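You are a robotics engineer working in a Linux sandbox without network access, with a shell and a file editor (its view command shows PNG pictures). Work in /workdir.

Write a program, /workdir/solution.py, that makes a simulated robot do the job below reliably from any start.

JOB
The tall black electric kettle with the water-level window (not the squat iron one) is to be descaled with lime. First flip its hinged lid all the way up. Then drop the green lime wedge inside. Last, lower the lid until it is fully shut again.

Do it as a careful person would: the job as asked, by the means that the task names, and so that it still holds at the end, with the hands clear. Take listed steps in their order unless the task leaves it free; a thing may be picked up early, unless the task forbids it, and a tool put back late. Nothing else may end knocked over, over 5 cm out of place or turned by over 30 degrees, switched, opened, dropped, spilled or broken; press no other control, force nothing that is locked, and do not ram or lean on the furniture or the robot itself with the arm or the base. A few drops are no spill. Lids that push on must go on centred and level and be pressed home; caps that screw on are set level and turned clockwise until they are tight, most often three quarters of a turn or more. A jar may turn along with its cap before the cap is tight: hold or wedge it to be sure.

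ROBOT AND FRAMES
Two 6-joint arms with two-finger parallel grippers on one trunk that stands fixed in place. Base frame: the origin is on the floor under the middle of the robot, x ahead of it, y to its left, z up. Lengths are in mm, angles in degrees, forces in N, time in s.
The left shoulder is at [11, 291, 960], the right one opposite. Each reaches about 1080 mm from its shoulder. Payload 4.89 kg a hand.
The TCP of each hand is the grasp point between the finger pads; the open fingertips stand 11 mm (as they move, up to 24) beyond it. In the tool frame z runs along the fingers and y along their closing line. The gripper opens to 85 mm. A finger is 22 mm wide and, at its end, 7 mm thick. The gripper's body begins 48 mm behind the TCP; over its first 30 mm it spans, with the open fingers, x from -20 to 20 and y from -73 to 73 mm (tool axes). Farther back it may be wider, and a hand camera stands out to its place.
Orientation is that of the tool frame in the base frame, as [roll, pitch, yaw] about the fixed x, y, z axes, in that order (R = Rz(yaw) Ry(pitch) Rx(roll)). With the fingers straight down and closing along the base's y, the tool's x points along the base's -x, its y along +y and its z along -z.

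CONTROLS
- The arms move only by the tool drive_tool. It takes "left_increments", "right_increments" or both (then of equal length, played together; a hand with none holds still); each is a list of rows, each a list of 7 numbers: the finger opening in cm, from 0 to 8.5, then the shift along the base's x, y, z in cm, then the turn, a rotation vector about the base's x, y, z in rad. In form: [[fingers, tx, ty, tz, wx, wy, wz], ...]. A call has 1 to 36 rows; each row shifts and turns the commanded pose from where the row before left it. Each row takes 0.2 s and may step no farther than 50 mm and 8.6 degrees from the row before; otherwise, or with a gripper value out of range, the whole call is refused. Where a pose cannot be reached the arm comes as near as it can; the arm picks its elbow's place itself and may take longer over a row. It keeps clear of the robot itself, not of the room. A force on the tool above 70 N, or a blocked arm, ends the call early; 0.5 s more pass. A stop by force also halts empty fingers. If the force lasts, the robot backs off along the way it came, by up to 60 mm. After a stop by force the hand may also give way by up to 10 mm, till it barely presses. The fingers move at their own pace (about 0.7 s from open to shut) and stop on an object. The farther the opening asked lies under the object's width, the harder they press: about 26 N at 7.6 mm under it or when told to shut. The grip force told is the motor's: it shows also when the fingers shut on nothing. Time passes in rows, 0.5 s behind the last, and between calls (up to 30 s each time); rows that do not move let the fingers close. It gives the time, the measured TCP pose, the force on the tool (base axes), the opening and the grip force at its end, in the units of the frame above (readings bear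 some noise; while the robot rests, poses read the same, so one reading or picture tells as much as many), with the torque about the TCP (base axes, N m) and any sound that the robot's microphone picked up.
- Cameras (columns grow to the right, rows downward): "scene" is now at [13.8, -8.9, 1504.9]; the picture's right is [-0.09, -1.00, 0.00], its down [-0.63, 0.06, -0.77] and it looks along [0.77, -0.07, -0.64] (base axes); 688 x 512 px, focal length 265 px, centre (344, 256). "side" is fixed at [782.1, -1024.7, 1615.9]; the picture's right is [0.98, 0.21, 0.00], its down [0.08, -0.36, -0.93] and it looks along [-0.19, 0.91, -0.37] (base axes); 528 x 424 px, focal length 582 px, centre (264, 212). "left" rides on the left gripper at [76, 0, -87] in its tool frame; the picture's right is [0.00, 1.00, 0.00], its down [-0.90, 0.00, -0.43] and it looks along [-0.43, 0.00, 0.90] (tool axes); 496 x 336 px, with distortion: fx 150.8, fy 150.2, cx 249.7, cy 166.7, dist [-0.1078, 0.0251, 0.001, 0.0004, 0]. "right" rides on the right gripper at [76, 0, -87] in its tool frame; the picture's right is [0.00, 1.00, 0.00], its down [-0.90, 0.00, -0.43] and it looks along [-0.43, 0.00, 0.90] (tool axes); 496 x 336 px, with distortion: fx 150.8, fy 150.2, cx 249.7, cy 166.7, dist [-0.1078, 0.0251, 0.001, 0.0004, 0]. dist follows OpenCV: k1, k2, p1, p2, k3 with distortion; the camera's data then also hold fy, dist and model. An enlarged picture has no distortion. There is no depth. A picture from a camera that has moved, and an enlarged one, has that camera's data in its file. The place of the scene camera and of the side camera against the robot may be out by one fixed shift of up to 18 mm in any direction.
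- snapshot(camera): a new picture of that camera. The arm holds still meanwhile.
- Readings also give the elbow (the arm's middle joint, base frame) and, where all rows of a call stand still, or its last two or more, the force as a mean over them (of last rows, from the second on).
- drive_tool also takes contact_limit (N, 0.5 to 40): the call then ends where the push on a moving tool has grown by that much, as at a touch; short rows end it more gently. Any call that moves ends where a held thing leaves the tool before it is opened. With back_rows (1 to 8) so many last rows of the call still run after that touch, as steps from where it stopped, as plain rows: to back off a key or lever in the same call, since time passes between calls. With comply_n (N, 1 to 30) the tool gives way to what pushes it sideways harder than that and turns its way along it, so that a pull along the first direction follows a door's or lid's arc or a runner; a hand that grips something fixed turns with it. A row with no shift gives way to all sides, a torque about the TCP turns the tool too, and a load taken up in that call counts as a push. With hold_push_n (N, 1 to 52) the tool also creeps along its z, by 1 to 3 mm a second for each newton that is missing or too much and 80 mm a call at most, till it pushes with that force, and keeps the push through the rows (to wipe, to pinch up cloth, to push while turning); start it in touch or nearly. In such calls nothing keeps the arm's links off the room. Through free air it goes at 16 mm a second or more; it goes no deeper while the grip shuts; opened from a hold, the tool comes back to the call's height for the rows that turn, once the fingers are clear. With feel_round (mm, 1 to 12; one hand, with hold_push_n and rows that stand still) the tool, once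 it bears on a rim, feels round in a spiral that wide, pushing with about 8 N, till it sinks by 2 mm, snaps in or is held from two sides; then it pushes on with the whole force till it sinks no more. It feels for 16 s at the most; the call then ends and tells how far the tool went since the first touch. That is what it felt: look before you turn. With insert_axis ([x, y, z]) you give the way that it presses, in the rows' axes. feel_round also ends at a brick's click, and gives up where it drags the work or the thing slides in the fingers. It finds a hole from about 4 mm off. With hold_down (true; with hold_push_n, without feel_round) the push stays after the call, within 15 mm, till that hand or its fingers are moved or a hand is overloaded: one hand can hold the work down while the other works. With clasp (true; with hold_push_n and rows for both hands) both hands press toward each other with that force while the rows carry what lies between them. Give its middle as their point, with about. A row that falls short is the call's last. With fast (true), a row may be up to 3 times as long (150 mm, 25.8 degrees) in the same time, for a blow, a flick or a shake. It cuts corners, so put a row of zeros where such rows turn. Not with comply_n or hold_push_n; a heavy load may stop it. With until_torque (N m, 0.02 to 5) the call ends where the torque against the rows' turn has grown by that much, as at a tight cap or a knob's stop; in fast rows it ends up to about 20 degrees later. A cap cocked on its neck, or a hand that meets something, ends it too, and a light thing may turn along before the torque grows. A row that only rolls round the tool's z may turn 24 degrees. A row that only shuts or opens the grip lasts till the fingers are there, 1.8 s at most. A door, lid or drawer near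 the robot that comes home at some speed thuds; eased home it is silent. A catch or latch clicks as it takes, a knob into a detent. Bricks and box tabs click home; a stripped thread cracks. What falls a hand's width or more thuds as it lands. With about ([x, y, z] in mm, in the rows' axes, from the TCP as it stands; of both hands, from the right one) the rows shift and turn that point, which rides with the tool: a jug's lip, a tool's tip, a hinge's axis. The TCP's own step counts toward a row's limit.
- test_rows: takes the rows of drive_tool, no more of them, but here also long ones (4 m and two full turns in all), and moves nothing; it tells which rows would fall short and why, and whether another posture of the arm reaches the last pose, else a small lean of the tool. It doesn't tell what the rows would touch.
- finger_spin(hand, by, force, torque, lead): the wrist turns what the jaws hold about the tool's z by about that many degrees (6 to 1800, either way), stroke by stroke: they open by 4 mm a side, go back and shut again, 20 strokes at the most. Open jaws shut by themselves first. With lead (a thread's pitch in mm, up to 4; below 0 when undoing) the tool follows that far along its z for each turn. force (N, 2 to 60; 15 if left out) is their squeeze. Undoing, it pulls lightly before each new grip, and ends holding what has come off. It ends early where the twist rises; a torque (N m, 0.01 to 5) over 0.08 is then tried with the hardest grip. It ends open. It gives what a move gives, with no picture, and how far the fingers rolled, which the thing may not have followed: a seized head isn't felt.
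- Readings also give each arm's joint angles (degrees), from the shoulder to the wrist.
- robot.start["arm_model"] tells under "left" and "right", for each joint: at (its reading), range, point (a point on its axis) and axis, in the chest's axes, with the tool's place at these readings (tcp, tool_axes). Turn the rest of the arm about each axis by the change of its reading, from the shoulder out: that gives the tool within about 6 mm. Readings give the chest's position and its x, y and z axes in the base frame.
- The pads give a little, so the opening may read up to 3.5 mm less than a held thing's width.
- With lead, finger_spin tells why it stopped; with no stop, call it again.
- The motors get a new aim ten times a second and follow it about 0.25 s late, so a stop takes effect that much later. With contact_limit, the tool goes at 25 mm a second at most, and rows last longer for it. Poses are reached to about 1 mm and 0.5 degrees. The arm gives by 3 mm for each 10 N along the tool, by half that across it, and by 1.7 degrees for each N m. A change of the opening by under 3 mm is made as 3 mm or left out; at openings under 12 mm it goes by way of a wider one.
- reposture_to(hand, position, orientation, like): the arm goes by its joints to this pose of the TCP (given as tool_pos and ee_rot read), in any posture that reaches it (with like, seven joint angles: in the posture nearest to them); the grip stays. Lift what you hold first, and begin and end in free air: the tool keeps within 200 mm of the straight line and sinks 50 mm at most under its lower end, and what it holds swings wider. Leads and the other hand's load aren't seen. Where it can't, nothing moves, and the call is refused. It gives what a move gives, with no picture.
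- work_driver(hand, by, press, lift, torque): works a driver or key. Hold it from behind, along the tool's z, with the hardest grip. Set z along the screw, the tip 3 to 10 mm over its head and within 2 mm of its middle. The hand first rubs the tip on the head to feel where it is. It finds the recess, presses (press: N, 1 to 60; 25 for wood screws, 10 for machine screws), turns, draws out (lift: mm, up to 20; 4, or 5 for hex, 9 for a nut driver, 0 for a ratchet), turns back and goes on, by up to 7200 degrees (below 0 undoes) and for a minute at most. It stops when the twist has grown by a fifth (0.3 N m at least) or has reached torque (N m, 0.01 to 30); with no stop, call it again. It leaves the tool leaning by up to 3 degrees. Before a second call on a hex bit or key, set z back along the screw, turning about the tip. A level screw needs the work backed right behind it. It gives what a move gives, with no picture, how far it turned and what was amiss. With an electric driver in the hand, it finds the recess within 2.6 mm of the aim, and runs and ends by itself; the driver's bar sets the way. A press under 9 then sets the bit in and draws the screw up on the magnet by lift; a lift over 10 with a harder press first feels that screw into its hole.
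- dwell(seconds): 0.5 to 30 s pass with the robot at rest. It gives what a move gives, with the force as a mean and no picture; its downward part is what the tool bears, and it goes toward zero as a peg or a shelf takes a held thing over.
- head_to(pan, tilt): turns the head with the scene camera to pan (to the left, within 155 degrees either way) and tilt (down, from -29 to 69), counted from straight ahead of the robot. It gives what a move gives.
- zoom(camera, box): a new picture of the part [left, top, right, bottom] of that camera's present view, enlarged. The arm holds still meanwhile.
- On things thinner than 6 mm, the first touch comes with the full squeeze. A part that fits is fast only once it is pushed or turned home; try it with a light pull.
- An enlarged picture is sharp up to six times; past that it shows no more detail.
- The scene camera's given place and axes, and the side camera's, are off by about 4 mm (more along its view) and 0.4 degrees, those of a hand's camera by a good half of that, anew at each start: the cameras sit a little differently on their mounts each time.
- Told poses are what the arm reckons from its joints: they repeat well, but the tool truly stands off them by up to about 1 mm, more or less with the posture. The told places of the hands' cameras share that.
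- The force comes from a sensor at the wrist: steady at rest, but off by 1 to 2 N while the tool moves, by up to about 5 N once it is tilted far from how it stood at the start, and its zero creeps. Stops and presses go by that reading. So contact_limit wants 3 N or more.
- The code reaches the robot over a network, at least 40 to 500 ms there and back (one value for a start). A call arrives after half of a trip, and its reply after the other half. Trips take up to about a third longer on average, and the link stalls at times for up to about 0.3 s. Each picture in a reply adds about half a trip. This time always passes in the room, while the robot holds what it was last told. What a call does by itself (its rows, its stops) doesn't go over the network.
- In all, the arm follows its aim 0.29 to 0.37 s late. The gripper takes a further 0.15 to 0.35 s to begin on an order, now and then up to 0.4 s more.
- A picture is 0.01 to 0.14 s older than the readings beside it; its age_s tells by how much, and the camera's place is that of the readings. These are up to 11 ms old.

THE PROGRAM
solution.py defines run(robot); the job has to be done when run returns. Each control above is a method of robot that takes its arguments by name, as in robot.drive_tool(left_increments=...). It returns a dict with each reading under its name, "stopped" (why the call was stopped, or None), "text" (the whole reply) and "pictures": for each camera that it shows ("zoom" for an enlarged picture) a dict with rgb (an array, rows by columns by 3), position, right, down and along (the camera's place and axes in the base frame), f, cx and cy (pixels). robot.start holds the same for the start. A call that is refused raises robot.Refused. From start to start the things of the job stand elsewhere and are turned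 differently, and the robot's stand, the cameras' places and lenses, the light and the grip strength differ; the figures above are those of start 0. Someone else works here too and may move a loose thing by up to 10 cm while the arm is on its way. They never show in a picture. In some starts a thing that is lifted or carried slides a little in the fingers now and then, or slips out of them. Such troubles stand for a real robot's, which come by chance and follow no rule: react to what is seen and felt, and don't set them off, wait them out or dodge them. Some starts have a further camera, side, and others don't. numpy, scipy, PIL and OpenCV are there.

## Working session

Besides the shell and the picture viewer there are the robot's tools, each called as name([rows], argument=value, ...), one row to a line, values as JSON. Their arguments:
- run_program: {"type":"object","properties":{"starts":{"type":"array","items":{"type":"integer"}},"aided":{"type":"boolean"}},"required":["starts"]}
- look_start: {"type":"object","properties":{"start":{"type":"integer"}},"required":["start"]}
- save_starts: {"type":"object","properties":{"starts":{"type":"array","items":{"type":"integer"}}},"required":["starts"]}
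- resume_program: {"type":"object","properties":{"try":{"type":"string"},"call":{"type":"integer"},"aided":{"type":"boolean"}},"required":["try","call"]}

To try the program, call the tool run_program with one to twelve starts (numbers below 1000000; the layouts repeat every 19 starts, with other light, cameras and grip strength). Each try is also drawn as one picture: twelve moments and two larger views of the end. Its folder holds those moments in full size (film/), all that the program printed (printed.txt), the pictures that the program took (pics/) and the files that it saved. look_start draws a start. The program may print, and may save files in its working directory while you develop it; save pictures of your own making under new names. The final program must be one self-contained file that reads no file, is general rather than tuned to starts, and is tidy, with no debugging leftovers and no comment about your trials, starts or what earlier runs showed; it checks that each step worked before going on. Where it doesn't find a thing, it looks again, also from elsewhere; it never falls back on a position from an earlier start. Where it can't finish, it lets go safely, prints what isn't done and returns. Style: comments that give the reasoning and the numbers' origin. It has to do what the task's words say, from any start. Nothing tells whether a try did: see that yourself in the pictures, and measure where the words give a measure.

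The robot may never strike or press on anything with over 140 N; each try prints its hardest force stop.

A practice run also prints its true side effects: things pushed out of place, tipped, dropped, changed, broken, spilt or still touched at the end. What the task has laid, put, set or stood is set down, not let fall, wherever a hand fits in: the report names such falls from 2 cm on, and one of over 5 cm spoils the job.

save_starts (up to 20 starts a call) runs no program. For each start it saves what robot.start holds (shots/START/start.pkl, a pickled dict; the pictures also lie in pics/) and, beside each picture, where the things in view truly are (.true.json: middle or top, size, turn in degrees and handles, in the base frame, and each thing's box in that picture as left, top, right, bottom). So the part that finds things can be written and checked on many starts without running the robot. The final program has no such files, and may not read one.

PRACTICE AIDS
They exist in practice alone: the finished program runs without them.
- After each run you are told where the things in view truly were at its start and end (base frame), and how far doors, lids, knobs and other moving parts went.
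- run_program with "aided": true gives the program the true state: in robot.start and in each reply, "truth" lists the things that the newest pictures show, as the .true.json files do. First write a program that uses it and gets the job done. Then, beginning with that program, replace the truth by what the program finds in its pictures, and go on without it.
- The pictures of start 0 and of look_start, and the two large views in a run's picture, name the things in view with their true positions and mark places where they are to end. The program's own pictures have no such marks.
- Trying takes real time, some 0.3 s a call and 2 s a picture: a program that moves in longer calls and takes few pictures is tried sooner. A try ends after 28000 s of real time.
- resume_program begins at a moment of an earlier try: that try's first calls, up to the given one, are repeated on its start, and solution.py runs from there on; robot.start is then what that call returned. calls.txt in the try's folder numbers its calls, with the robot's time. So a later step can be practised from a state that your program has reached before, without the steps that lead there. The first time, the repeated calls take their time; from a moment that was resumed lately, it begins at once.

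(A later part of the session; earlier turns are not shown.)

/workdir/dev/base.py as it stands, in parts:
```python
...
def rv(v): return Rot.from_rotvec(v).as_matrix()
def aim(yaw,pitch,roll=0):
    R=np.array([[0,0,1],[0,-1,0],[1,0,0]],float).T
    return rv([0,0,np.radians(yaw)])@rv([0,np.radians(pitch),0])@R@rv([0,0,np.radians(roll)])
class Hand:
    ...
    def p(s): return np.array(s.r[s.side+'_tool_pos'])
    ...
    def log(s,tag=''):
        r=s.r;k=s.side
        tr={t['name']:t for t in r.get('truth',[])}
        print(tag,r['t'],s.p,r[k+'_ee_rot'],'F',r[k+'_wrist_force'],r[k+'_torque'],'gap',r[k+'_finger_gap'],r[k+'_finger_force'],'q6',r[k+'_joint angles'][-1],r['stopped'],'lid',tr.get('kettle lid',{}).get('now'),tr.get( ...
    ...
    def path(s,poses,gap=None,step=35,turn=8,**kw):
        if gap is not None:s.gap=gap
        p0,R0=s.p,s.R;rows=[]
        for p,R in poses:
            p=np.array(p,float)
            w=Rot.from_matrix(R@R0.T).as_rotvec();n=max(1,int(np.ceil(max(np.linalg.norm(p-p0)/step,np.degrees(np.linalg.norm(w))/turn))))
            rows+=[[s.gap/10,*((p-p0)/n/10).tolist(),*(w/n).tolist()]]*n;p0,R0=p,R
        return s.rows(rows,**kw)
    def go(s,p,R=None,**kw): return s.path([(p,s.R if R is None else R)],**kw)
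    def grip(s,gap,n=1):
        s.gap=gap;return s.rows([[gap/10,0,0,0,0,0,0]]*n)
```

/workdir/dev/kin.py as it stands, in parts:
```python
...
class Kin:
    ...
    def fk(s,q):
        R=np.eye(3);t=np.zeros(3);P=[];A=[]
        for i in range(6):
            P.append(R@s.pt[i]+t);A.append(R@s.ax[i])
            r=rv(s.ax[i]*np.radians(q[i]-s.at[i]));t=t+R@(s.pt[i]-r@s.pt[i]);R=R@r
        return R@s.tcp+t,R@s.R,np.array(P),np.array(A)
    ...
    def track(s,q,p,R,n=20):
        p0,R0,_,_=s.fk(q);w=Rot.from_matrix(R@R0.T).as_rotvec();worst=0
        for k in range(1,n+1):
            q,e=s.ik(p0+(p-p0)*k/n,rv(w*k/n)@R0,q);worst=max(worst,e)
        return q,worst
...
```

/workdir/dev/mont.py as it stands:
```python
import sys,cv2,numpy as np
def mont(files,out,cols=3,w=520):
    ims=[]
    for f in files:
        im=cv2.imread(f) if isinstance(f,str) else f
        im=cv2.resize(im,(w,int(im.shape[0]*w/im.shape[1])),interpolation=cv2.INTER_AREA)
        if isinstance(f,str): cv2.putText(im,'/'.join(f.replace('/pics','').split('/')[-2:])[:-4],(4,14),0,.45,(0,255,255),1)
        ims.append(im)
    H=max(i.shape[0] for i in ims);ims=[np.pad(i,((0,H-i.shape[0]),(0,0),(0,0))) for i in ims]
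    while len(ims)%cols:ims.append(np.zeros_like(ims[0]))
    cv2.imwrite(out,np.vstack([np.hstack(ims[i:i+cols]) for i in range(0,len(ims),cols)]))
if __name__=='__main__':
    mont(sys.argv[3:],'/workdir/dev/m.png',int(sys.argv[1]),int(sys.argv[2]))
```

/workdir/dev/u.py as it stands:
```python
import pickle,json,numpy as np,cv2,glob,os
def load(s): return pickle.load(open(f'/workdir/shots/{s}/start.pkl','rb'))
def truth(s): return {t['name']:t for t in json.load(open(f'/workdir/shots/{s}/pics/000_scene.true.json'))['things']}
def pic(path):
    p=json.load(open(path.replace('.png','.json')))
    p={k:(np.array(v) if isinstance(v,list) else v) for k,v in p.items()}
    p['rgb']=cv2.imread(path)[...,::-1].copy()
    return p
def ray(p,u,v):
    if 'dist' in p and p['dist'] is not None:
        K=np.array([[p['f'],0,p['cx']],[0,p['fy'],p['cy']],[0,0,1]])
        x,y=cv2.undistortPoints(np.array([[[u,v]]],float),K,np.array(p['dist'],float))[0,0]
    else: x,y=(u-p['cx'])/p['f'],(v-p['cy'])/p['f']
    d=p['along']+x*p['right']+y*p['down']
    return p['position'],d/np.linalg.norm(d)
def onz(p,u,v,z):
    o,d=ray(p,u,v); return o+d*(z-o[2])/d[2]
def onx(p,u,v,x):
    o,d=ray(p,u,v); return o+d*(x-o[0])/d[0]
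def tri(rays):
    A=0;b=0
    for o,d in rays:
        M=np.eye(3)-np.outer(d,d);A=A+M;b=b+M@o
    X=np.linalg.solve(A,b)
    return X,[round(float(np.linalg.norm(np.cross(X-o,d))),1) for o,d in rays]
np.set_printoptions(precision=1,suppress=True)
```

```bash
cd /workdir/dev; cat > k2.py <<'E'
from kin import *
d=load(0);K=Kin(d['arm_model']['left'])
for yaw,pitch,roll in((-75,45,0),(-60,45,0),(-60,30,0),(-75,30,0),(-90,45,0),(-45,30,0),(-60,55,0)):
  for kx,ky in((770,18),(870,-82),(870,18),(770,-82)):
    q=K.at.copy();p0,R0,_,_=K.fk(q)
    q,e=K.track(q,p0,R0@rv([0,0,np.pi/2]))
    q,e=K.track(q,np.array([600,ky+200,1250]),aim(yaw,pitch,roll));q0=q.copy()
    q,e1=K.track(q,np.array([kx,ky+80,1150]),aim(yaw,pitch,roll))
    print(yaw,pitch,roll,kx,ky,q0,q,round(max(e,e1),1),K.fk(q)[2][2:5].ravel())
E
python3 k2.py; cd ..; cat > dev/e3.py <<'E'
def run(robot):
    T={t['name']:t for t in robot.start['truth']}
    pv=np.array(T['kettle lid']['pivot']);o=pv+[0,62,-215]
    h=Hand(robot,'left')
    R=aim(-60,45)
    h.path([(h.p,h.R@rv([0,0,np.pi/2])),(o+[-170,200,330],R)],gap=0);h.log('view')
    robot.snapshot(camera='left')
    tip=R@[-11,0,24]
    for x,y in [(0,35),(0,50),(0,58),(0,66),(0,76),(-25,60),(-40,50)]:
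        h.go(o+[x,y,245]-tip,R);
        h.go(o+[x,y,185]-tip,R,step=2,contact_limit=4);h.log(str((x,y,h.p+tip-o)))
        if y in(58,76):robot.zoom(camera='scene',box=[270,160,370,240])
        h.go(h.p+[0,0,30])
E
cat dev/base.py dev/e3.py > solution.py
```

```text
-75 45 0 770 18 [ -11.4   -1.6   87.2   89.2   45.1 -264.9] [   2.    25.9   71.3  113.5   47.4 -246.7] 0.2 [ 245.3  406.7 1342.3  633.9  393.4 1293.   629.6  266.5 1293. ]
-75 45 0 870 -82 [   0.3    1.1   87.4  103.2   47.  -248.8] [   9.    47.5   37.1  106.8   49.7 -237.8] 0.0 [ 368.5  364.2 1247.   754.   303.2 1283.5  734.1  177.8 1283.5]
-75 45 0 870 18 [ -11.4   -1.6   87.2   89.2   45.1 -264.9] [   1.7   41.6   46.1  103.7   47.4 -247. ] 0.0 [ 341.9  404.7 1277.8  733.3  393.  1293.6  729.6  266.1 1293.6]
-75 45 0 770 -82 [   0.3    1.1   87.4  103.2   47.  -248.8] [  10.3   31.    65.2  119.3   50.2 -236.3] 0.2 [ 274.3  374.1 1324.2  657.7  304.6 1281.8  635.   179.7 1281.7]
-60 45 0 770 18 [ -10.3   -6.6   95.6  107.6   48.3 -243.1] [   3.6   22.5   79.2  130.8   53.9 -226.7] 0.2 [ 222.1  402.7 1352.6  605.   378.4 1272.6  597.   251.7 1272.6]
-60 45 0 870 -82 [   2.5   -2.6   94.2  119.8   53.4 -228. ] [  10.7   42.5   48.5  124.1   57.6 -219.4] 0.0 [ 340.7  359.7 1273.4  725.8  286.5 1266.5  702.1  161.8 1266.5]
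-60 45 0 870 18 [ -10.3   -6.6   95.6  107.6   48.3 -243.1] [   3.1   36.7   57.3  122.7   53.7 -227.3] 0.0 [ 313.3  399.2 1300.7  703.7  377.8 1273.2  696.8  251.  1273.2]
-60 45 0 770 -82 [   2.5   -2.6   94.2  119.8   53.4 -228. ] [  12.3   28.    72.2  134.2   58.5 -217.8] 0.2 [ 253.7  370.5 1335.1  630.4  287.9 1265.1  603.2  163.9 1265.1]
-60 30 0 770 18 [ -15.2   -8.9  106.1  121.1   33.1 -242.2] [   0.6   23.2   88.6  153.3   41.8 -220.2] 0.3 [ 227.6  411.2 1350.5  591.4  407.2 1204.7  590.1  280.2 1204.7]
-60 30 0 870 -82 [  -1.8   -4.1  105.4  140.5   40.3 -223. ] [   8.5   41.4   60.5  149.    47.3 -212.2] 0.0 [ 337.2  371.7 1278.6  716.6  315.1 1197.7  697.9  189.5 1197.7]
-60 30 0 870 18 [ -15.2   -8.9  106.1  121.1   33.1 -242.2] [   0.5   36.3   68.1  145.7   41.8 -220.3] 0.0 [ 311.6  410.7 1302.5  691.2  407.2 1205.   690.1  280.2 1205. ]
-60 30 0 770 -82 [  -1.8   -4.1  105.4  140.5   40.3 -223. ] [   9.8   28.5   81.9  158.4   48.3 -211. ] 0.2 [ 258.7  378.6 1333.5  620.7  316.  1196.6  599.   190.9 1196.6]
-75 30 0 770 18 [ -16.1   -3.4   94.8   89.6   30.  -272.1] [  -1.3   25.7   80.6  128.7   32.7 -243.9] 0.3 [ 244.3  417.1 1343.   620.4  425.3 1232.9  623.1  298.3 1232.9]
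-75 30 0 870 -82 [  -4.1   -1.    97.6  114.7   31.7 -248.9] [   6.4   45.1   51.   128.5   36.3 -231.9] 0.0 [ 358.6  379.5 1259.8  745.8  336.  1217.6  731.7  209.9 1217.6]
-75 30 0 870 18 [ -16.1   -3.4   94.8   89.6   30.  -272.1] [  -1.1   39.9   57.9  120.4   32.8 -243.7] 0.0 [ 332.7  418.3 1286.   721.   425.6 1232.6  723.4  298.7 1232.6]
-75 30 0 770 -82 [  -4.1   -1.    97.6  114.7   31.7 -248.9] [   7.3   30.9   75.2  139.5   36.8 -230.6] 0.2 [ 275.5  385.2 1324.7  649.   337.  1215.9  632.7  211.1 1215.9]
-90 45 0 770 18 [-11.1   5.1  76.6  70.8  46.1  74.5] [ 1.4 31.4 59.2 92.  45.  91.9] 0.2 [ 281.1  407.8 1322.8  672.9  398.4 1318.7  669.9  271.5 1318.7]
-90 45 0 870 -82 [-0.3  6.6 77.6 83.9 45.  89.5] [  8.1  61.6   6.7  76.4  45.6 101.4] 0.2 [ 429.1  360.4 1162.2  789.6  308.9 1307.1  771.7  183.2 1307. ]
-90 45 0 870 18 [-11.1   5.1  76.6  70.8  46.1  74.5] [ 1.2 51.5 24.6 77.3 45.  91.7] 0.0 [ 392.2  406.1 1224.8  772.6  398.2 1319.1  770.   271.2 1319.1]
-90 45 0 770 -82 [-0.3  6.6 77.6 83.9 45.  89.5] [  9.2  36.   53.7  98.9  45.7 102.9] 0.2 [ 305.8  373.1 1303.6  692.7  310.3 1305.2  672.3  184.9 1305.2]
-45 30 0 770 18 [ -12.   -11.6  112.5  144.2   43.4 -217.6] [   4.    21.5   93.2  167.3   55.4 -203.5] 0.2 [ 214.9  402.1 1355.5  570.   377.  1191.5  561.   250.4 1191.4]
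-45 30 0 870 -82 [   2.9   -5.9  109.3  155.5   54.5 -204.3] [  11.7   39.1   65.9  160.3   61.6 -198.2] 0.0 [ 321.   358.9 1289.9  691.8  282.  1188.8  666.1  157.7 1188.8]
-45 30 0 870 18 [ -12.   -11.6  112.5  144.2   43.4 -217.6] [   3.4   33.9   74.1  160.3   54.9 -203.9] 0.0 [ 296.2  398.9 1312.8  668.3  376.6 1191.9  660.7  249.8 1191.9]
-45 30 0 770 -82 [   2.9   -5.9  109.3  155.5   54.5 -204.3] [  13.6   26.9   85.7  168.6   63.2 -197. ] 0.2 [ 245.5  367.9 1338.9  597.1  282.7 1188.1  567.2  159.3 1188. ]
-60 55 0 770 18 [  -6.4   -3.8   88.3  100.2   58.3 -242. ] [   6.    24.4   71.1  117.8   62.3 -228.4] 0.2 [ 233.6  394.8 1347.2  621.7  354.1 1310.1  608.5  227.8 1310.1]
-60 55 0 870 -82 [   5.7    0.3   85.9  108.5   62.2 -228.7] [  12.5   46.8   35.2  107.3   65.  -221.8] 0.0 [ 360.9  346.  1250.9  739.8  261.7 1305.5  712.3  137.8 1305.5]
-60 55 0 870 18 [  -6.4   -3.8   88.3  100.2   58.3 -242. ] [   5.2   39.8   46.7  108.4   62.  -229.3] 0.0 [ 330.1  388.5 1286.7  719.7  353.  1310.9  708.2  226.6 1310.9]
-60 55 0 770 -82 [   5.7    0.3   85.9  108.5   62.2 -228.7] [  14.3   30.2   63.1  119.4   65.8 -220. ] 0.2 [ 265.7  360.3 1327.2  644.8  263.4 1304.2  613.4  140.4 1304.2]
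```

run_program(starts=[0], aided=true)

```text
start 0: the program ran to its end; ended at 76 s after 37 calls; force stops 2, the hardest at 82 N; side effects: none; picture: runs/005_start0/film.png
truly, at the start (base frame, mm): kettle lid middle [771.0, 14.0, 1130.0], turned to -0.0 degrees (shut 0.0, open 82.0); lime wedge middle [491.0, 24.0, 928.0], turned -126.0 degrees; kettle middle [770.0, -14.0, 1029.0], turned -90.0 degrees
truly, at the end (base frame, mm): kettle lid middle [771.0, 14.0, 1130.0], turned to -0.0 degrees (shut 0.0, open 82.0); lime wedge middle [491.0, 24.0, 928.0], turned -126.0 degrees; kettle middle [770.0, -14.0, 1029.0], turned -90.0 degrees; kettle switch middle [673.0, -38.0, 953.0], turned to 0.0 degrees (shut 0.0, open 14.0); cooker wall switch middle [1018.0, -58.0, 1210.0], slid to 16.0 (shut 0.0, open 16.0); kettle base middle [770.0, 18.0, 926.0], turned -90.0 degrees; kettle base plug middle [1023.0, -50.0, 1070.0], turned -90.0 degrees; green jar lid middle [940.0, 245.0, 1078.0], turned -104.0 degrees; kettle base cord middle [969.0, -25.0, 945.0]; darjeeling tea jar middle [940.0, 245.0, 996.0], turned -104.0 degrees
truly, parts that move: kettle lid turns from 0 (shut) to 82 (open) degrees: -0 at the start, -0 to -0 on the way, -0 at the end; kettle switch turns from 0 (shut) to 14 (open) degrees: 0 at the start, 0 to 0 on the way, 0 at the end; cooker wall switch slides from 0 (shut) to 16 (open) mm: 16 at the start, 16 to 16 on the way, 16 at the end; pan drawer slides from 0 (shut) to 400 (open) mm: 0 at the start, 0 to 0 on the way, 0 at the end
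view 5.9 [ 511.3  197.3 1271.3] [161.7, -30.2, 2.1] F [-1.8, -0.5, -0.4] [0.01, -0.23, 0.11] gap 0.0 21.1 q6 -175.5 None lid -0.0 [770.0, -14.0, 1029.0] 0 []
(0, 35, array([-59.1,  -0.3, 217.1])) 43.7 [ 706.3   25.7 1156.8] [159.0, -45.5, -9.5] F [-2.5, -0.9, -0.4] [-0.04, -0.32, 0.22] gap 0.0 21.2 q6 -175.4 stopped in row 16 (left hand): the force on the tool changed by as much as was asked; the commanded pose now lies on the row's line, as far along as the tool got lid -0.0 [770.0, -14.0, 1029.0] 0 []
(0, 50, array([-57.3,  -2.1, 244.6])) 48.7 [ 708.1   23.9 1184.3] [158.4, -46.0, -9.1] F [-2.7, -0.4, -0.5] [-0.03, -0.28, 0.23] gap 0.0 20.6 q6 -175.1 None lid -0.0 [770.0, -14.0, 1029.0] 0 []
(0, 58, array([-54.3,  -2.2, 268.3])) 53.3 [ 711.1   23.8 1208. ] [158.4, -46.0, -9.6] F [-2.9, -0.8, -0.8] [-0.02, -0.32, 0.28] gap 0.0 21.1 q6 -175.6 None lid -0.0 [770.0, -14.0, 1029.0] 0 []
(0, 66, array([-51.8,  -1.5, 291.6])) 58.1 [ 713.6   24.5 1231.3] [157.7, -46.1, -9.1] F [-2.6, -0.4, -0.3] [-0.03, -0.27, 0.22] gap 0.0 20.8 q6 -175.4 None lid -0.0 [770.0, -14.0, 1029.0] 0 []
(0, 76, array([-49.9,  -0.7, 311. ])) 64.1 [ 715.5   25.3 1250.7] [156.9, -46.5, -8.9] F [-1.9, -0.9, -0.7] [0.0, -0.23, 0.21] gap 0.0 20.8 q6 -175.5 None lid -0.0 [770.0, -14.0, 1029.0] 0 []
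(-25, 60, array([-48.1,  -3.8, 313.2])) 69.8 [ 717.3   22.2 1252.9] [155.1, -47.2, -7.0] F [-8.8, -4.0, -35.7] [-0.78, -1.29, 0.44] gap 0.0 20.5 q6 -174.2 None lid -0.0 [770.0, -14.0, 1029.0] 0 []
(-40, 50, array([-49.3,  -3.3, 303.9])) 74.5 [ 716.1   22.7 1243.6] [155.2, -47.4, -8.0] F [-2.3, -0.5, -0.5] [-0.03, -0.25, 0.24] gap 0.0 0.1 q6 -175.1 None lid -0.0 [770.0, -14.0, 1029.0] 0 []
```

```bash
cd /workdir; cat >> dev/base.py <<'E'
class Kin:
    K=[0,1,3,4,5,6]
    def __init__(s,m,chest=(0,0,960)):
        k=s.K
        s.at=np.array(m['at'])[k];s.rng=np.array(m['range'])[k];s.pt=np.array(m['point'])[k]+chest;s.ax=np.array(m['axis'])[k]
        s.tcp=np.array(m['tcp'])+chest;s.R=np.array(m['tool_axes']).T
    def fk(s,q):
        R=np.eye(3);t=np.zeros(3);P=[];A=[]
        for i in range(6):
            P.append(R@s.pt[i]+t);A.append(R@s.ax[i])
            r=rv(s.ax[i]*np.radians(q[i]-s.at[i]));t=t+R@(s.pt[i]-r@s.pt[i]);R=R@r
        return R@s.tcp+t,R@s.R,np.array(P),np.array(A)
    def ik(s,p,R,q):
        q=np.array(q,float)
        for _ in range(60):
            c,Rc,P,A=s.fk(q)
            e=np.r_[p-c,300*Rot.from_matrix(R@Rc.T).as_rotvec()]
            if np.linalg.norm(e)<.3:break
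            J=np.vstack([np.cross(A,c-P).T,300*A.T])
            dq=np.linalg.solve(J.T@J+100*np.eye(6),J.T@e)
            q+=np.degrees(dq*min(1,.3/np.abs(dq).max()))
        return q,np.linalg.norm(e)
    def solve(s,p,R):
        q=np.array([15,20,75,110,90,0.]);c,Rc,_,_=s.fk(q)
        q[5]=min(range(-180,180,30),key=lambda a:Rot.from_matrix(R@s.fk(np.r_[q[:5],a])[1].T).magnitude())
        q,e=s.ik(p,R,q);q[5]=(q[5]+180)%360-180
        return q,e
def swing(h,p,R,gap=None):
    K=Kin(h.robot.start['arm_model'][h.side]) if 'arm_model' in h.robot.start else None
    q0=np.array(h.r[h.side+'_joint angles'])[K.K];q1,e=K.solve(np.array(p,float),R);print('swing',q0,q1,e)
    assert e<2 and abs(q1[5])<174
    n=int(np.abs(q1-q0).max()/7)+2
    return h.path([K.fk(q0+(q1-q0)*k/n)[:2] for k in range(1,n)]+[(p,R)],gap=gap,step=48,turn=8.4)
E
sed -i 's/h.path(\[(h.p,h.R@rv(\[0,0,np.pi\/2\])),(o+\[-170,200,330\],R)\],gap=0)/swing(h,o+[-170,200,300],R,gap=0)/; s/\[x,y,245\]/[x,y,235]/; s/h.go(h.p+\[0,0,30\])/h.go(o+[x,y,235]-tip,R)/; s/\[(0,35),/[/' dev/e3.py; cat dev/e3.py; cat dev/base.py dev/e3.py > solution.py
```

```text
def run(robot):
    T={t['name']:t for t in robot.start['truth']}
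    pv=np.array(T['kettle lid']['pivot']);o=pv+[0,62,-215]
    h=Hand(robot,'left')
    R=aim(-60,45)
    swing(h,o+[-170,200,300],R,gap=0);h.log('view')
    robot.snapshot(camera='left')
    tip=R@[-11,0,24]
    for x,y in [(0,50),(0,58),(0,66),(0,76),(-25,60),(-40,50)]:
        h.go(o+[x,y,235]-tip,R);
        h.go(o+[x,y,185]-tip,R,step=2,contact_limit=4);h.log(str((x,y,h.p+tip-o)))
        if y in(58,76):robot.zoom(camera='scene',box=[270,160,370,240])
        h.go(o+[x,y,235]-tip,R)
```

run_program(starts=[0], aided=true)

```text
start 0: the program ran to its end; ended at 40 s after 22 calls; force stops 0; side effects: none; picture: runs/006_start0/film.png
truly, at the start (base frame, mm): kettle lid middle [771.0, 14.0, 1130.0], turned to -0.0 degrees (shut 0.0, open 82.0); lime wedge middle [491.0, 24.0, 928.0], turned -126.0 degrees; kettle middle [770.0, -14.0, 1029.0], turned -90.0 degrees
truly, at the end (base frame, mm): kettle lid middle [771.0, 14.0, 1130.0], turned to -0.0 degrees (shut 0.0, open 82.0); lime wedge middle [491.0, 24.0, 928.0], turned -126.0 degrees; kettle middle [770.0, -14.0, 1029.0], turned -90.0 degrees; kettle switch middle [673.0, -37.0, 953.0], turned to 0.0 degrees (shut 0.0, open 14.0); kettle base middle [770.0, 18.0, 926.0], turned -90.0 degrees; green jar lid middle [940.0, 245.0, 1078.0], turned -104.0 degrees; cooker wall switch middle [1018.0, -58.0, 1210.0], slid to 16.0 (shut 0.0, open 16.0); kettle base plug middle [1023.0, -50.0, 1070.0], turned -90.0 degrees; darjeeling tea jar middle [940.0, 245.0, 996.0], turned -104.0 degrees; kettle base cord middle [969.0, -25.0, 945.0]; pan drawer middle [626.0, 75.0, 764.0], slid to 0.0 (shut 0.0, open 400.0); iron kettle handle middle [850.0, 494.0, 1089.0], turned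 to -0.0 degrees (shut -105.0, open 105.0)
truly, parts that move: kettle lid turns from 0 (shut) to 82 (open) degrees: -0 at the start, -0 to -0 on the way, -0 at the end; kettle switch turns from 0 (shut) to 14 (open) degrees: 0 at the start, 0 to 0 on the way, 0 at the end; iron kettle handle turns from -105 (shut) to 105 (open) degrees: -0 at the start, -0 to -0 on the way, -0 at the end; cooker wall switch slides from 0 (shut) to 16 (open) mm: 16 at the start, 16 to 16 on the way, 16 at the end; pan drawer slides from 0 (shut) to 400 (open) mm: 0 at the start, 0 to 0 on the way, 0 at the end
swing [ 20.7 -11.6  73.7  62.1  90.   20.7] [-10.3  -6.5 100.6 112.7  48.2 116.9] 0.183255976955878
view 5.3 [ 599.8  217.4 1215.4] [-179.9, -44.9, -60.2] F [-2.9, -0.1, -1.5] [-0.14, -0.38, 0.27] gap 0.0 21.1 q6 116.7 None lid -0.0 [770.0, -14.0, 1029.0] 0 []
(0, 50, array([  0.5,  50.9, 209.7])) 11.4 [ 765.9   76.9 1149.4] [-179.8, -45.3, -59.9] F [-2.6, -0.4, -0.8] [-0.11, -0.33, 0.26] gap 0.0 21.1 q6 135.6 stopped in row 16 (left hand): the force on the tool changed by as much as was asked; the commanded pose now lies on the row's line, as far along as the tool got lid -0.0 [770.0, -14.0, 1029.0] 0 []
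(0, 58, array([ -0.4,  58.2, 210.9])) 16.9 [ 765.    84.2 1150.6] [-179.6, -44.9, -60.2] F [-2.3, 0.3, 0.0] [-0.15, -0.33, 0.25] gap 0.0 20.9 q6 134.7 stopped in row 15 (left hand): the force on the tool changed by as much as was asked; the commanded pose now lies on the row's line, as far along as the tool got lid -0.0 [770.0, -14.0, 1029.0] 0 []
(0, 66, array([ -0.7,  66. , 209.5])) 22.7 [ 764.7   92.  1149.2] [-179.7, -44.9, -60.1] F [-2.6, 0.0, -1.0] [-0.18, -0.29, 0.2] gap 0.0 21.4 q6 133.9 stopped in row 15 (left hand): the force on the tool changed by as much as was asked; the commanded pose now lies on the row's line, as far along as the tool got lid -0.0 [770.0, -14.0, 1029.0] 0 []
(0, 76, array([  0.4,  76.4, 211.8])) 28.2 [ 765.8  102.4 1151.5] [-179.7, -44.9, -60.6] F [-2.0, 0.3, -0.6] [-0.14, -0.3, 0.21] gap 0.0 21.1 q6 132.3 stopped in row 15 (left hand): the force on the tool changed by as much as was asked; the commanded pose now lies on the row's line, as far along as the tool got lid -0.0 [770.0, -14.0, 1029.0] 0 []
(-25, 60, array([-24.7,  60.5, 210.4])) 33.9 [ 740.7   86.5 1150.1] [-179.8, -44.9, -60.4] F [-2.3, 0.0, -0.9] [-0.08, -0.29, 0.22] gap 0.0 21.2 q6 134.3 stopped in row 15 (left hand): the force on the tool changed by as much as was asked; the commanded pose now lies on the row's line, as far along as the tool got lid -0.0 [770.0, -14.0, 1029.0] 0 []
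(-40, 50, array([-40.2,  50.2, 210.3])) 39.4 [ 725.2   76.2 1150. ] [-179.9, -44.9, -59.8] F [-3.2, 0.5, -1.3] [-0.14, -0.33, 0.24] gap 0.0 21.2 q6 136.1 stopped in row 15 (left hand): the force on the tool changed by as much as was asked; the commanded pose now lies on the row's line, as far along as the tool got lid -0.0 [770.0, -14.0, 1029.0] 0 []
```

```bash
cd /workdir; cat > dev/e4.py <<'E'
def run(robot):
    T={t['name']:t for t in robot.start['truth']}
    knob=np.array(T['kettle lid']['handles'][0]);pv=np.array(T['kettle lid']['pivot']);o=pv+[0,62,-215]
    h=Hand(robot,'right');R=aim(12,25)
    swing(h,knob+[-200,-40,110],aim(12,45));h.log('view')
    h.go(knob-50*R[:,2]+[0,0,10],R,gap=45)
    h.go(knob-8*R[:,2]+[0,0,2],R,step=8);h.log('at')
    l=Hand(robot,'left');l.r=h.r
    L=aim(-65,40)
    swing(l,o+[-170,220,300],L,gap=0);l.log('view')
    tip=L@[-11,0,24]
    l.go(o+[-40,130,250]-tip,L)
    l.go(o+[0,70,222]-tip,L,step=15);l.log('hover')
    l.go(o+[0,70,200]-tip,L,step=2,contact_limit=4);l.log('touch')
    for k in range(3):
        l.rows([[0,0,0,-.1,0,0,0]]*2);l.log('press')
    h.r=l.r;h.grip(0);h.log('grip')
    robot.snapshot(camera='side');robot.snapshot(camera='scene')
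    p0,R0=h.p,h.R;a0=0
    def to(a):
        nonlocal a0
        rows=[];n=int(np.ceil(abs(a-a0)/2))
        for k in range(n):
            b0,b1=np.radians([a0+(a-a0)*k/n,a0+(a-a0)*(k+1)/n])
            rows.append([0,*((rv([b1,0,0])-rv([b0,0,0]))@(p0-pv)/10).tolist(),b1-b0,0,0])
        a0=a;h.rows(rows);h.log(str(a));print('      left',h.r['left_wrist_force'],h.r['left_tool_pos'])
    for a in [1,2,3,4,5,6,7,8,10,14,20]: to(a)
    l.r=h.r;l.go(l.p+[0,0,15]);l.go(l.p+[-60,120,30]);h.r=l.r;h.log('left off')
    for a in [30,45,60,72,78,80,82,84,86]: to(a)
    robot.snapshot(camera='side');robot.snapshot(camera='right')
    h.grip(45);h.log('open')
    h.go(h.p-60*h.R[:,2],step=10);h.log('back');robot.snapshot(camera='right')
    h.r=robot.dwell(seconds=10);h.log('dwell')
    robot.zoom(camera='scene',box=[260,140,380,265]);robot.snapshot(camera='left')
E
cat dev/base.py dev/e4.py > solution.py
```

```text
(no output)
```

run_program(starts=[0], aided=true)

```text
start 0: the program ran to its end; ended at 70 s after 43 calls; force stops 0; side effects: none; picture: runs/007_start0/film.png
truly, at the start (base frame, mm): kettle lid middle [771.0, 14.0, 1130.0], turned to -0.0 degrees (shut 0.0, open 82.0); lime wedge middle [491.0, 24.0, 928.0], turned -126.0 degrees; kettle middle [770.0, -14.0, 1029.0], turned -90.0 degrees
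truly, at the end (base frame, mm): kettle lid middle [771.0, -36.0, 1187.0], turned to 81.9 degrees (shut 0.0, open 82.0); lime wedge middle [491.0, 24.0, 928.0], turned -126.0 degrees; kettle middle [771.0, -14.0, 1029.0], turned -90.0 degrees; kettle switch middle [674.0, -39.0, 953.0], turned to 0.0 degrees (shut 0.0, open 14.0); green jar lid middle [940.0, 245.0, 1078.0], turned -104.0 degrees; kettle base middle [770.0, 18.0, 926.0], turned -90.0 degrees; cooker wall switch middle [1018.0, -58.0, 1210.0], slid to 16.0 (shut 0.0, open 16.0); darjeeling tea jar middle [940.0, 245.0, 996.0], turned -104.0 degrees; iron kettle handle middle [850.0, 494.0, 1089.0], turned to -0.0 degrees (shut -105.0, open 105.0); kettle base plug middle [1023.0, -50.0, 1070.0], turned -90.0 degrees; right pan grate middle [703.0, 460.0, 928.0], turned -90.0 degrees; iron kettle lid middle [850.0, 494.0, 1031.0], turned -90.0 degrees; kettle base cord middle [969.0, -25.0, 945.0]; cast iron kettle middle [853.0, 515.0, 989.0], turned 82.0 degrees; burner cap middle [569.0, 464.0, 924.0], turned -90.0 degrees; burner cap middle [839.0, 474.0, 924.0], turned -90.0 degrees
truly, parts that move: kettle lid turns from 0 (shut) to 82 (open) degrees: -0 at the start, -0 to 82 on the way, 81.9 at the end; kettle switch turns from 0 (shut) to 14 (open) degrees: 0 at the start, 0 to 0 on the way, 0 at the end; cooker wall switch slides from 0 (shut) to 16 (open) mm: 16 at the start, 16 to 16 on the way, 16 at the end; pan drawer slides from 0 (shut) to 400 (open) mm: 0 at the start, 0 to 0 on the way, 0 at the end; iron kettle handle turns from -105 (shut) to 105 (open) degrees: -0 at the start, -0 to -0 on the way, -0 at the end
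134.9, -62.1, -28.8] F [-2.9, -3.9, 2.6] [-0.04, 0.34, 0.32] gap 23.7 25.8 q6 -158.2 None lid 17.6 [771.0, -14.0, 1029.0] 0 []
30 42.8 [ 763.4    5.8 1190.8] [-119.2, -56.2, -42.4] F [-3.7, -2.7, 2.4] [-0.01, 0.33, 0.45] gap 23.7 25.7 q6 -150.0 None lid 27.5 [771.0, -14.0, 1029.0] 0 []
      left [-2.8, 0.0, -1.4] [705.2, 218.1, 1190.0]
45 45.1 [ 763.3  -11.2 1201.5] [-103.6, -45.0, -54.5] F [-3.1, -1.1, 5.7] [-0.14, 0.54, 0.18] gap 23.7 26.4 q6 -137.0 None lid 42.3 [771.0, -14.0, 1029.0] 0 []
      left [-2.5, 0.0, -1.6] [705.1, 218.1, 1190.0]
60 47.5 [ 763.4  -31.2 1207.4] [-93.1, -32.1, -61.1] F [-3.7, -3.4, 6.0] [-0.29, 0.6, 0.2] gap 23.7 26.5 q6 -122.7 None lid 57.5 [771.0, -14.0, 1029.0] 0 []
      left [-2.6, -0.2, -1.5] [705.1, 218.1, 1190.0]
72 49.4 [ 763.3  -47.5 1208.5] [-86.9, -21.4, -63.7] F [-4.0, -2.9, 7.6] [-0.25, 0.5, 0.35] gap 23.7 25.8 q6 -110.8 None lid 69.4 [771.0, -14.0, 1029.0] 0 []
      left [-2.6, 0.0, -1.7] [705.1, 218.0, 1190.0]
78 50.8 [ 763.3  -55.7 1207.8] [-84.1, -16.0, -64.7] F [-4.5, -3.5, 7.0] [-0.29, 0.75, 0.27] gap 23.7 25.6 q6 -104.7 None lid 75.4 [771.0, -14.0, 1029.0] 0 []
      left [-2.8, -0.4, -1.5] [705.1, 218.1, 1190.0]
80 51.7 [ 763.3  -58.3 1207.4] [-83.1, -14.1, -65.0] F [-1.9, -2.9, 7.3] [-0.29, 0.89, 0.33] gap 23.7 25.9 q6 -102.7 None lid 77.5 [771.0, -14.0, 1029.0] 0 []
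      left [-2.6, 0.0, -1.5] [705.1, 218.1, 1190.0]
82 52.6 [ 763.3  -61.  1206.8] [-82.3, -12.5, -65.2] F [-4.4, -4.2, 7.9] [-0.3, 0.75, 0.36] gap 23.7 26.3 q6 -100.8 None lid 79.4 [771.0, -14.0, 1029.0] 0 []
      left [-2.9, -0.2, -1.3] [705.1, 218.0, 1190.0]
84 53.6 [ 763.5  -63.9 1206. ] [-81.4, -10.6, -65.3] F [-4.3, -4.2, 8.4] [-0.31, 0.73, 0.33] gap 23.7 25.8 q6 -98.7 None lid 81.4 [771.0, -14.0, 1029.0] 0 []
      left [-3.0, -0.1, -1.5] [705.1, 218.0, 1190.0]
86 54.5 [ 763.   -65.7 1205.7] [-80.7, -9.1, -65.4] F [-4.1, -2.4, 8.2] [-0.54, 0.72, 0.35] gap 23.7 25.7 q6 -97.1 None lid 82.0 [771.0, -15.0, 1029.0] 0 []
      left [-2.5, -0.4, -1.4] [705.1, 218.1, 1190.0]
open 56.7 [ 763.1  -65.8 1205.7] [-80.8, -9.2, -65.4] F [-4.2, -4.3, 4.2] [-0.4, 0.64, 0.41] gap 45.5 0.1 q6 -97.2 None lid 81.9 [771.0, -14.0, 1029.0] 0 []
back 58.7 [ 709.6  -92.5 1195. ] [-80.8, -9.2, -65.4] F [-4.5, -4.2, 4.4] [-0.39, 0.65, 0.37] gap 45.5 0.0 q6 -96.9 None lid 81.9 [771.0, -14.0, 1029.0] 0 []
dwell 69.5 [ 709.8  -92.5 1195.3] [-80.8, -9.2, -65.4] F [-4.4, -4.2, 4.1] [-0.39, 0.63, 0.39] gap 45.5 0.1 q6 -96.9 None lid 81.9 [771.0, -14.0, 1029.0] 0 []
```

```bash
cd /workdir; head -34 runs/007_start0/printed.txt | cut -c1-260
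```

```text
swing [ 19.9 -12.5  74.4  62.   89.9  20. ] [  32.4    3.5   89.2  135.9  104.2 -165.3] 0.23766084026584788
view 6.3 [ 570.    -8.8 1263. ] [-180.0, -44.9, 11.9] F [-2.3, -2.5, 2.6] [0.16, -0.02, 0.26] gap 85.1 0.1 q6 -165.2 None lid -0.0 [770.0, -14.0, 1029.0] 0 []
at 10.2 [ 763.6   30.  1158. ] [179.6, -65.0, 12.5] F [-2.8, -2.9, 3.8] [0.03, 0.29, 0.38] gap 45.1 0.1 q6 -173.6 None lid -0.0 [770.0, -14.0, 1029.0] 0 []
swing [ 20.7 -11.6  73.7  62.1  90.   20.7] [-15.1  -6.3 101.  106.2  41.  105.1] 0.0031409926053235174
view 16.1 [ 599.8  238.1 1215.4] [-179.9, -50.1, -65.0] F [-2.8, 0.1, -1.6] [-0.19, -0.36, 0.3] gap 0.0 18.7 q6 105.2 None lid -0.0 [770.0, -14.0, 1029.0] 0 []
hover 19.8 [ 765.2   98.5 1160.1] [-179.9, -50.0, -65.1] F [-3.3, 0.4, -1.7] [-0.24, -0.38, 0.33] gap 0.0 19.0 q6 128.0 None lid -0.0 [770.0, -14.0, 1029.0] 0 []
touch 22.1 [ 764.8   98.6 1150.7] [-179.9, -50.0, -65.1] F [-2.1, 0.5, -1.2] [-0.22, -0.29, 0.24] gap 0.0 19.2 q6 128.1 stopped in row 8 (left hand): the force on the tool changed by as much as was asked; the commanded pose now lies on the row's line, as far a
press 23.2 [ 764.7   98.6 1150.6] [-179.7, -50.2, -65.3] F [-1.8, -0.2, 2.4] [-0.2, -0.32, 0.25] gap 0.0 19.6 q6 128.0 None lid -0.0 [770.0, -14.0, 1029.0] 0 []
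press 24.3 [ 764.7   98.7 1150.6] [-179.6, -50.3, -65.4] F [-4.4, 0.3, 6.0] [-0.23, -0.29, 0.22] gap 0.0 19.2 q6 128.0 None lid -0.0 [770.0, -14.0, 1029.0] 0 []
press 25.5 [ 764.7   98.7 1150.6] [-179.4, -50.5, -65.6] F [-3.6, -0.1, 10.1] [-0.27, -0.34, 0.23] gap 0.0 18.9 q6 128.0 None lid -0.0 [770.0, -14.0, 1029.0] 0 []
grip 27.0 [ 762.8   29.1 1158.8] [179.6, -65.1, 12.5] F [-5.4, -5.6, 5.1] [-0.07, 0.22, 0.17] gap 23.7 26.0 q6 -173.6 None lid -0.0 [770.0, -14.0, 1029.0] 0 []
1 28.4 [ 762.8   29.1 1158.9] [-179.2, -65.3, 11.3] F [-5.9, -3.6, 1.1] [-0.16, 0.2, 0.34] gap 23.7 25.8 q6 -173.2 None lid 0.0 [770.0, -14.0, 1029.0] 0 []
      left [-3.3, 0.3, 10.2] [764.7, 98.7, 1150.5]
2 29.3 [ 762.9   29.  1159.1] [-177.0, -65.2, 9.2] F [-5.4, -2.4, -2.0] [-0.14, 0.29, 0.33] gap 23.7 25.9 q6 -172.4 None lid 0.1 [770.0, -14.0, 1029.0] 0 []
      left [-3.9, 0.6, 9.8] [764.7, 98.7, 1150.5]
3 30.3 [ 763.    28.8 1159.3] [-174.1, -65.2, 6.6] F [-6.4, -3.4, -3.7] [-0.12, 0.32, 0.35] gap 23.7 25.6 q6 -171.4 None lid 0.1 [770.0, -14.0, 1029.0] 0 []
      left [-3.7, 0.1, 9.9] [764.8, 98.7, 1150.5]
4 31.2 [ 763.    28.8 1159.7] [-171.2, -65.1, 4.0] F [-6.2, -0.9, -5.7] [-0.05, 0.28, 0.38] gap 23.7 25.9 q6 -170.4 None lid 0.1 [770.0, -14.0, 1029.0] 0 []
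      left [-3.7, -0.5, 10.1] [764.9, 98.7, 1150.5]
5 32.1 [ 763.    28.6 1159.8] [-169.6, -65.3, 2.6] F [-4.3, 0.0, -6.8] [-0.06, 0.36, 0.35] gap 23.7 25.9 q6 -170.0 None lid 0.1 [770.0, -14.0, 1029.0] 0 []
      left [-3.5, -0.3, 10.0] [764.9, 98.7, 1150.5]
6 33.1 [ 763.7   28.1 1159.9] [-166.0, -65.0, -0.5] F [-5.4, 0.6, -8.5] [-0.02, 0.29, 0.37] gap 23.3 25.9 q6 -168.8 None lid 0.1 [771.0, -14.0, 1029.0] 0 []
      left [-2.2, -1.2, 10.9] [765.2, 98.3, 1150.5]
7 34.0 [ 763.7   27.9 1160. ] [-164.3, -64.8, -2.0] F [-3.8, 2.2, -10.3] [-0.01, 0.36, 0.37] gap 23.3 26.4 q6 -168.3 None lid 0.2 [771.0, -14.0, 1029.0] 0 []
      left [-2.7, -1.7, 10.7] [765.2, 98.3, 1150.5]
8 35.1 [ 763.7   27.3 1160.4] [-162.0, -64.8, -4.0] F [-4.8, 0.1, -11.7] [0.14, 0.37, 0.54] gap 23.3 25.7 q6 -167.6 None lid 0.4 [771.0, -14.0, 1029.0] 0 []
      left [-2.6, -1.6, 10.5] [765.2, 98.1, 1150.5]
10 36.0 [ 763.6   23.5 1170.2] [-156.1, -65.3, -9.8] F [-3.2, -5.6, -0.5] [0.14, 0.26, 0.31] gap 23.7 25.3 q6 -165.9 None lid 7.8 [771.0, -14.0, 1029.0] 0 []
      left [-2.1, -1.0, 10.6] [765.1, 98.2, 1150.5]
14 37.2 [ 763.3   20.6 1174.7] [-147.3, -64.5, -17.9] F [-1.9, -3.4, 2.0] [0.05, 0.33, 0.35] gap 23.7 25.8 q6 -162.9 None lid 11.6 [771.0, -14.0, 1029.0] 0 []
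      left [-1.6, -0.8, 10.3] [765.1, 98.1, 1150.5]
20 38.5 [ 763.4   15.5 1181.4] [-134.8, -62.0, -28.9] F [-2.2, -3.6, 2.1] [-0.01, 0.34, 0.29] gap 23.7 25.8 q6 -158.1 None lid 17.7 [771.0, -14.0, 1029.0] 0 []
      left [-2.3, -0.9, 10.5] [765.1, 98.2, 1150.5]
left off 41.0 [ 763.4   15.7 1181.3] [-134.9, -62.1, -28.8] F [-2.9, -3.9, 2.6] [-0.04, 0.34, 0.32] gap 23.7 25.8 q6 -158.2 None lid 17.6 [771.0, -14.0, 1029.0] 0 []
```

```bash
cd /workdir; python3 dev/mont.py 3 520 $(ls runs/007_start0/pics/*.png | grep -v 000_ | head -9); cat > dev/e5.py <<'E'
import pickle
def run(robot):
    T={t['name']:t for t in robot.start['truth']}
    robot.start['arm_model']=MODEL
    pv=np.array([770,-44,1130.]);o=pv+[0,62,-215]
    l=Hand(robot,'left');h=Hand(robot,'right')
    c=np.array(T['lime wedge']['centre']);yaw=T['lime wedge']['yaw']
    R=aim(yaw+180-180,90)
    l.go(l.p+[-150,0,0])
    swing(l,c+[0,0,110],R,gap=50);l.log('over')
    robot.snapshot(camera='left');robot.zoom(camera='left',box=[175,110,325,260])
    l.go([c[0],c[1],915+32],R);l.log('near')
    l.go([c[0],c[1],915+10],R,step=2,contact_limit=4);l.log('touch')
    l.go(l.p+[0,0,5]);robot.zoom(camera='left',box=[175,150,325,300])
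    l.grip(0);l.log('grip');robot.zoom(camera='left',box=[175,150,325,300]);robot.zoom(camera='side',box=[180,265,310,365])
    l.go(l.p+[0,0,40],step=10);l.log('lift');print(l.r['truth']);robot.zoom(camera='left',box=[175,150,325,300]);robot.zoom(camera='side',box=[180,245,310,345])
    l.go([l.p[0],l.p[1]+60,1180])
    D=aim(-40,55)
    swing(l,o+[-130,110,275],D);l.log('pre');robot.snapshot(camera='left')
    l.go(o+[0,5,265]-10*D[:,2],D,step=20);l.log('above');robot.snapshot(camera='left')
    l.go(o+[0,5,200]-10*D[:,2],D,step=5,contact_limit=5);l.log('in');robot.zoom(camera='left',box=[150,120,350,300]);robot.snapshot(camera='side')
    l.grip(45);l.log('drop');print(l.r['text']);print(l.r['truth']);robot.zoom(camera='left',box=[150,120,350,300])
    l.go(l.p+[0,0,60],step=15);robot.zoom(camera='left',box=[150,80,350,260])
    l.go(l.p+[-150,150,0]);l.log('off')
    h.r=l.r
    h.go(h.p+60*h.R[:,2],step=10);h.grip(0);h.log('regrip')
    p0,R0=h.p,h.R;a0=0
    def to(a):
        nonlocal a0
        rows=[];n=int(np.ceil(abs(a-a0)/3))
        for k in range(n):
            b0,b1=np.radians([a0+(a-a0)*k/n,a0+(a-a0)*(k+1)/n])
            rows.append([0,*((rv([b1,0,0])-rv([b0,0,0]))@(p0-pv)/10).tolist(),b1-b0,0,0])
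        a0=a;h.rows(rows);h.log(str(a))
    for a in [-20,-50,-70,-76,-78,-80,-82,-84]: to(a)
    for k in range(7):
        h.rows([[0,0,0,-.1,0,0,0]]*2);h.log('press')
    print(h.r['text'])
    h.rows([[0,0,0,.1,0,0,0]]*14);h.log('unload')
    h.grip(45);h.go(h.p-80*h.R[:,2]);h.log('end')
E
python3 - <<'E'
import pickle
d=pickle.load(open('/workdir/shots/0/start.pkl','rb'))
open('/workdir/dev/model0.py','w').write('MODEL='+repr(d['arm_model'])+'\n')
E
cat dev/base.py dev/model0.py dev/e5.py > solution.py
```

```text
(no output)
```

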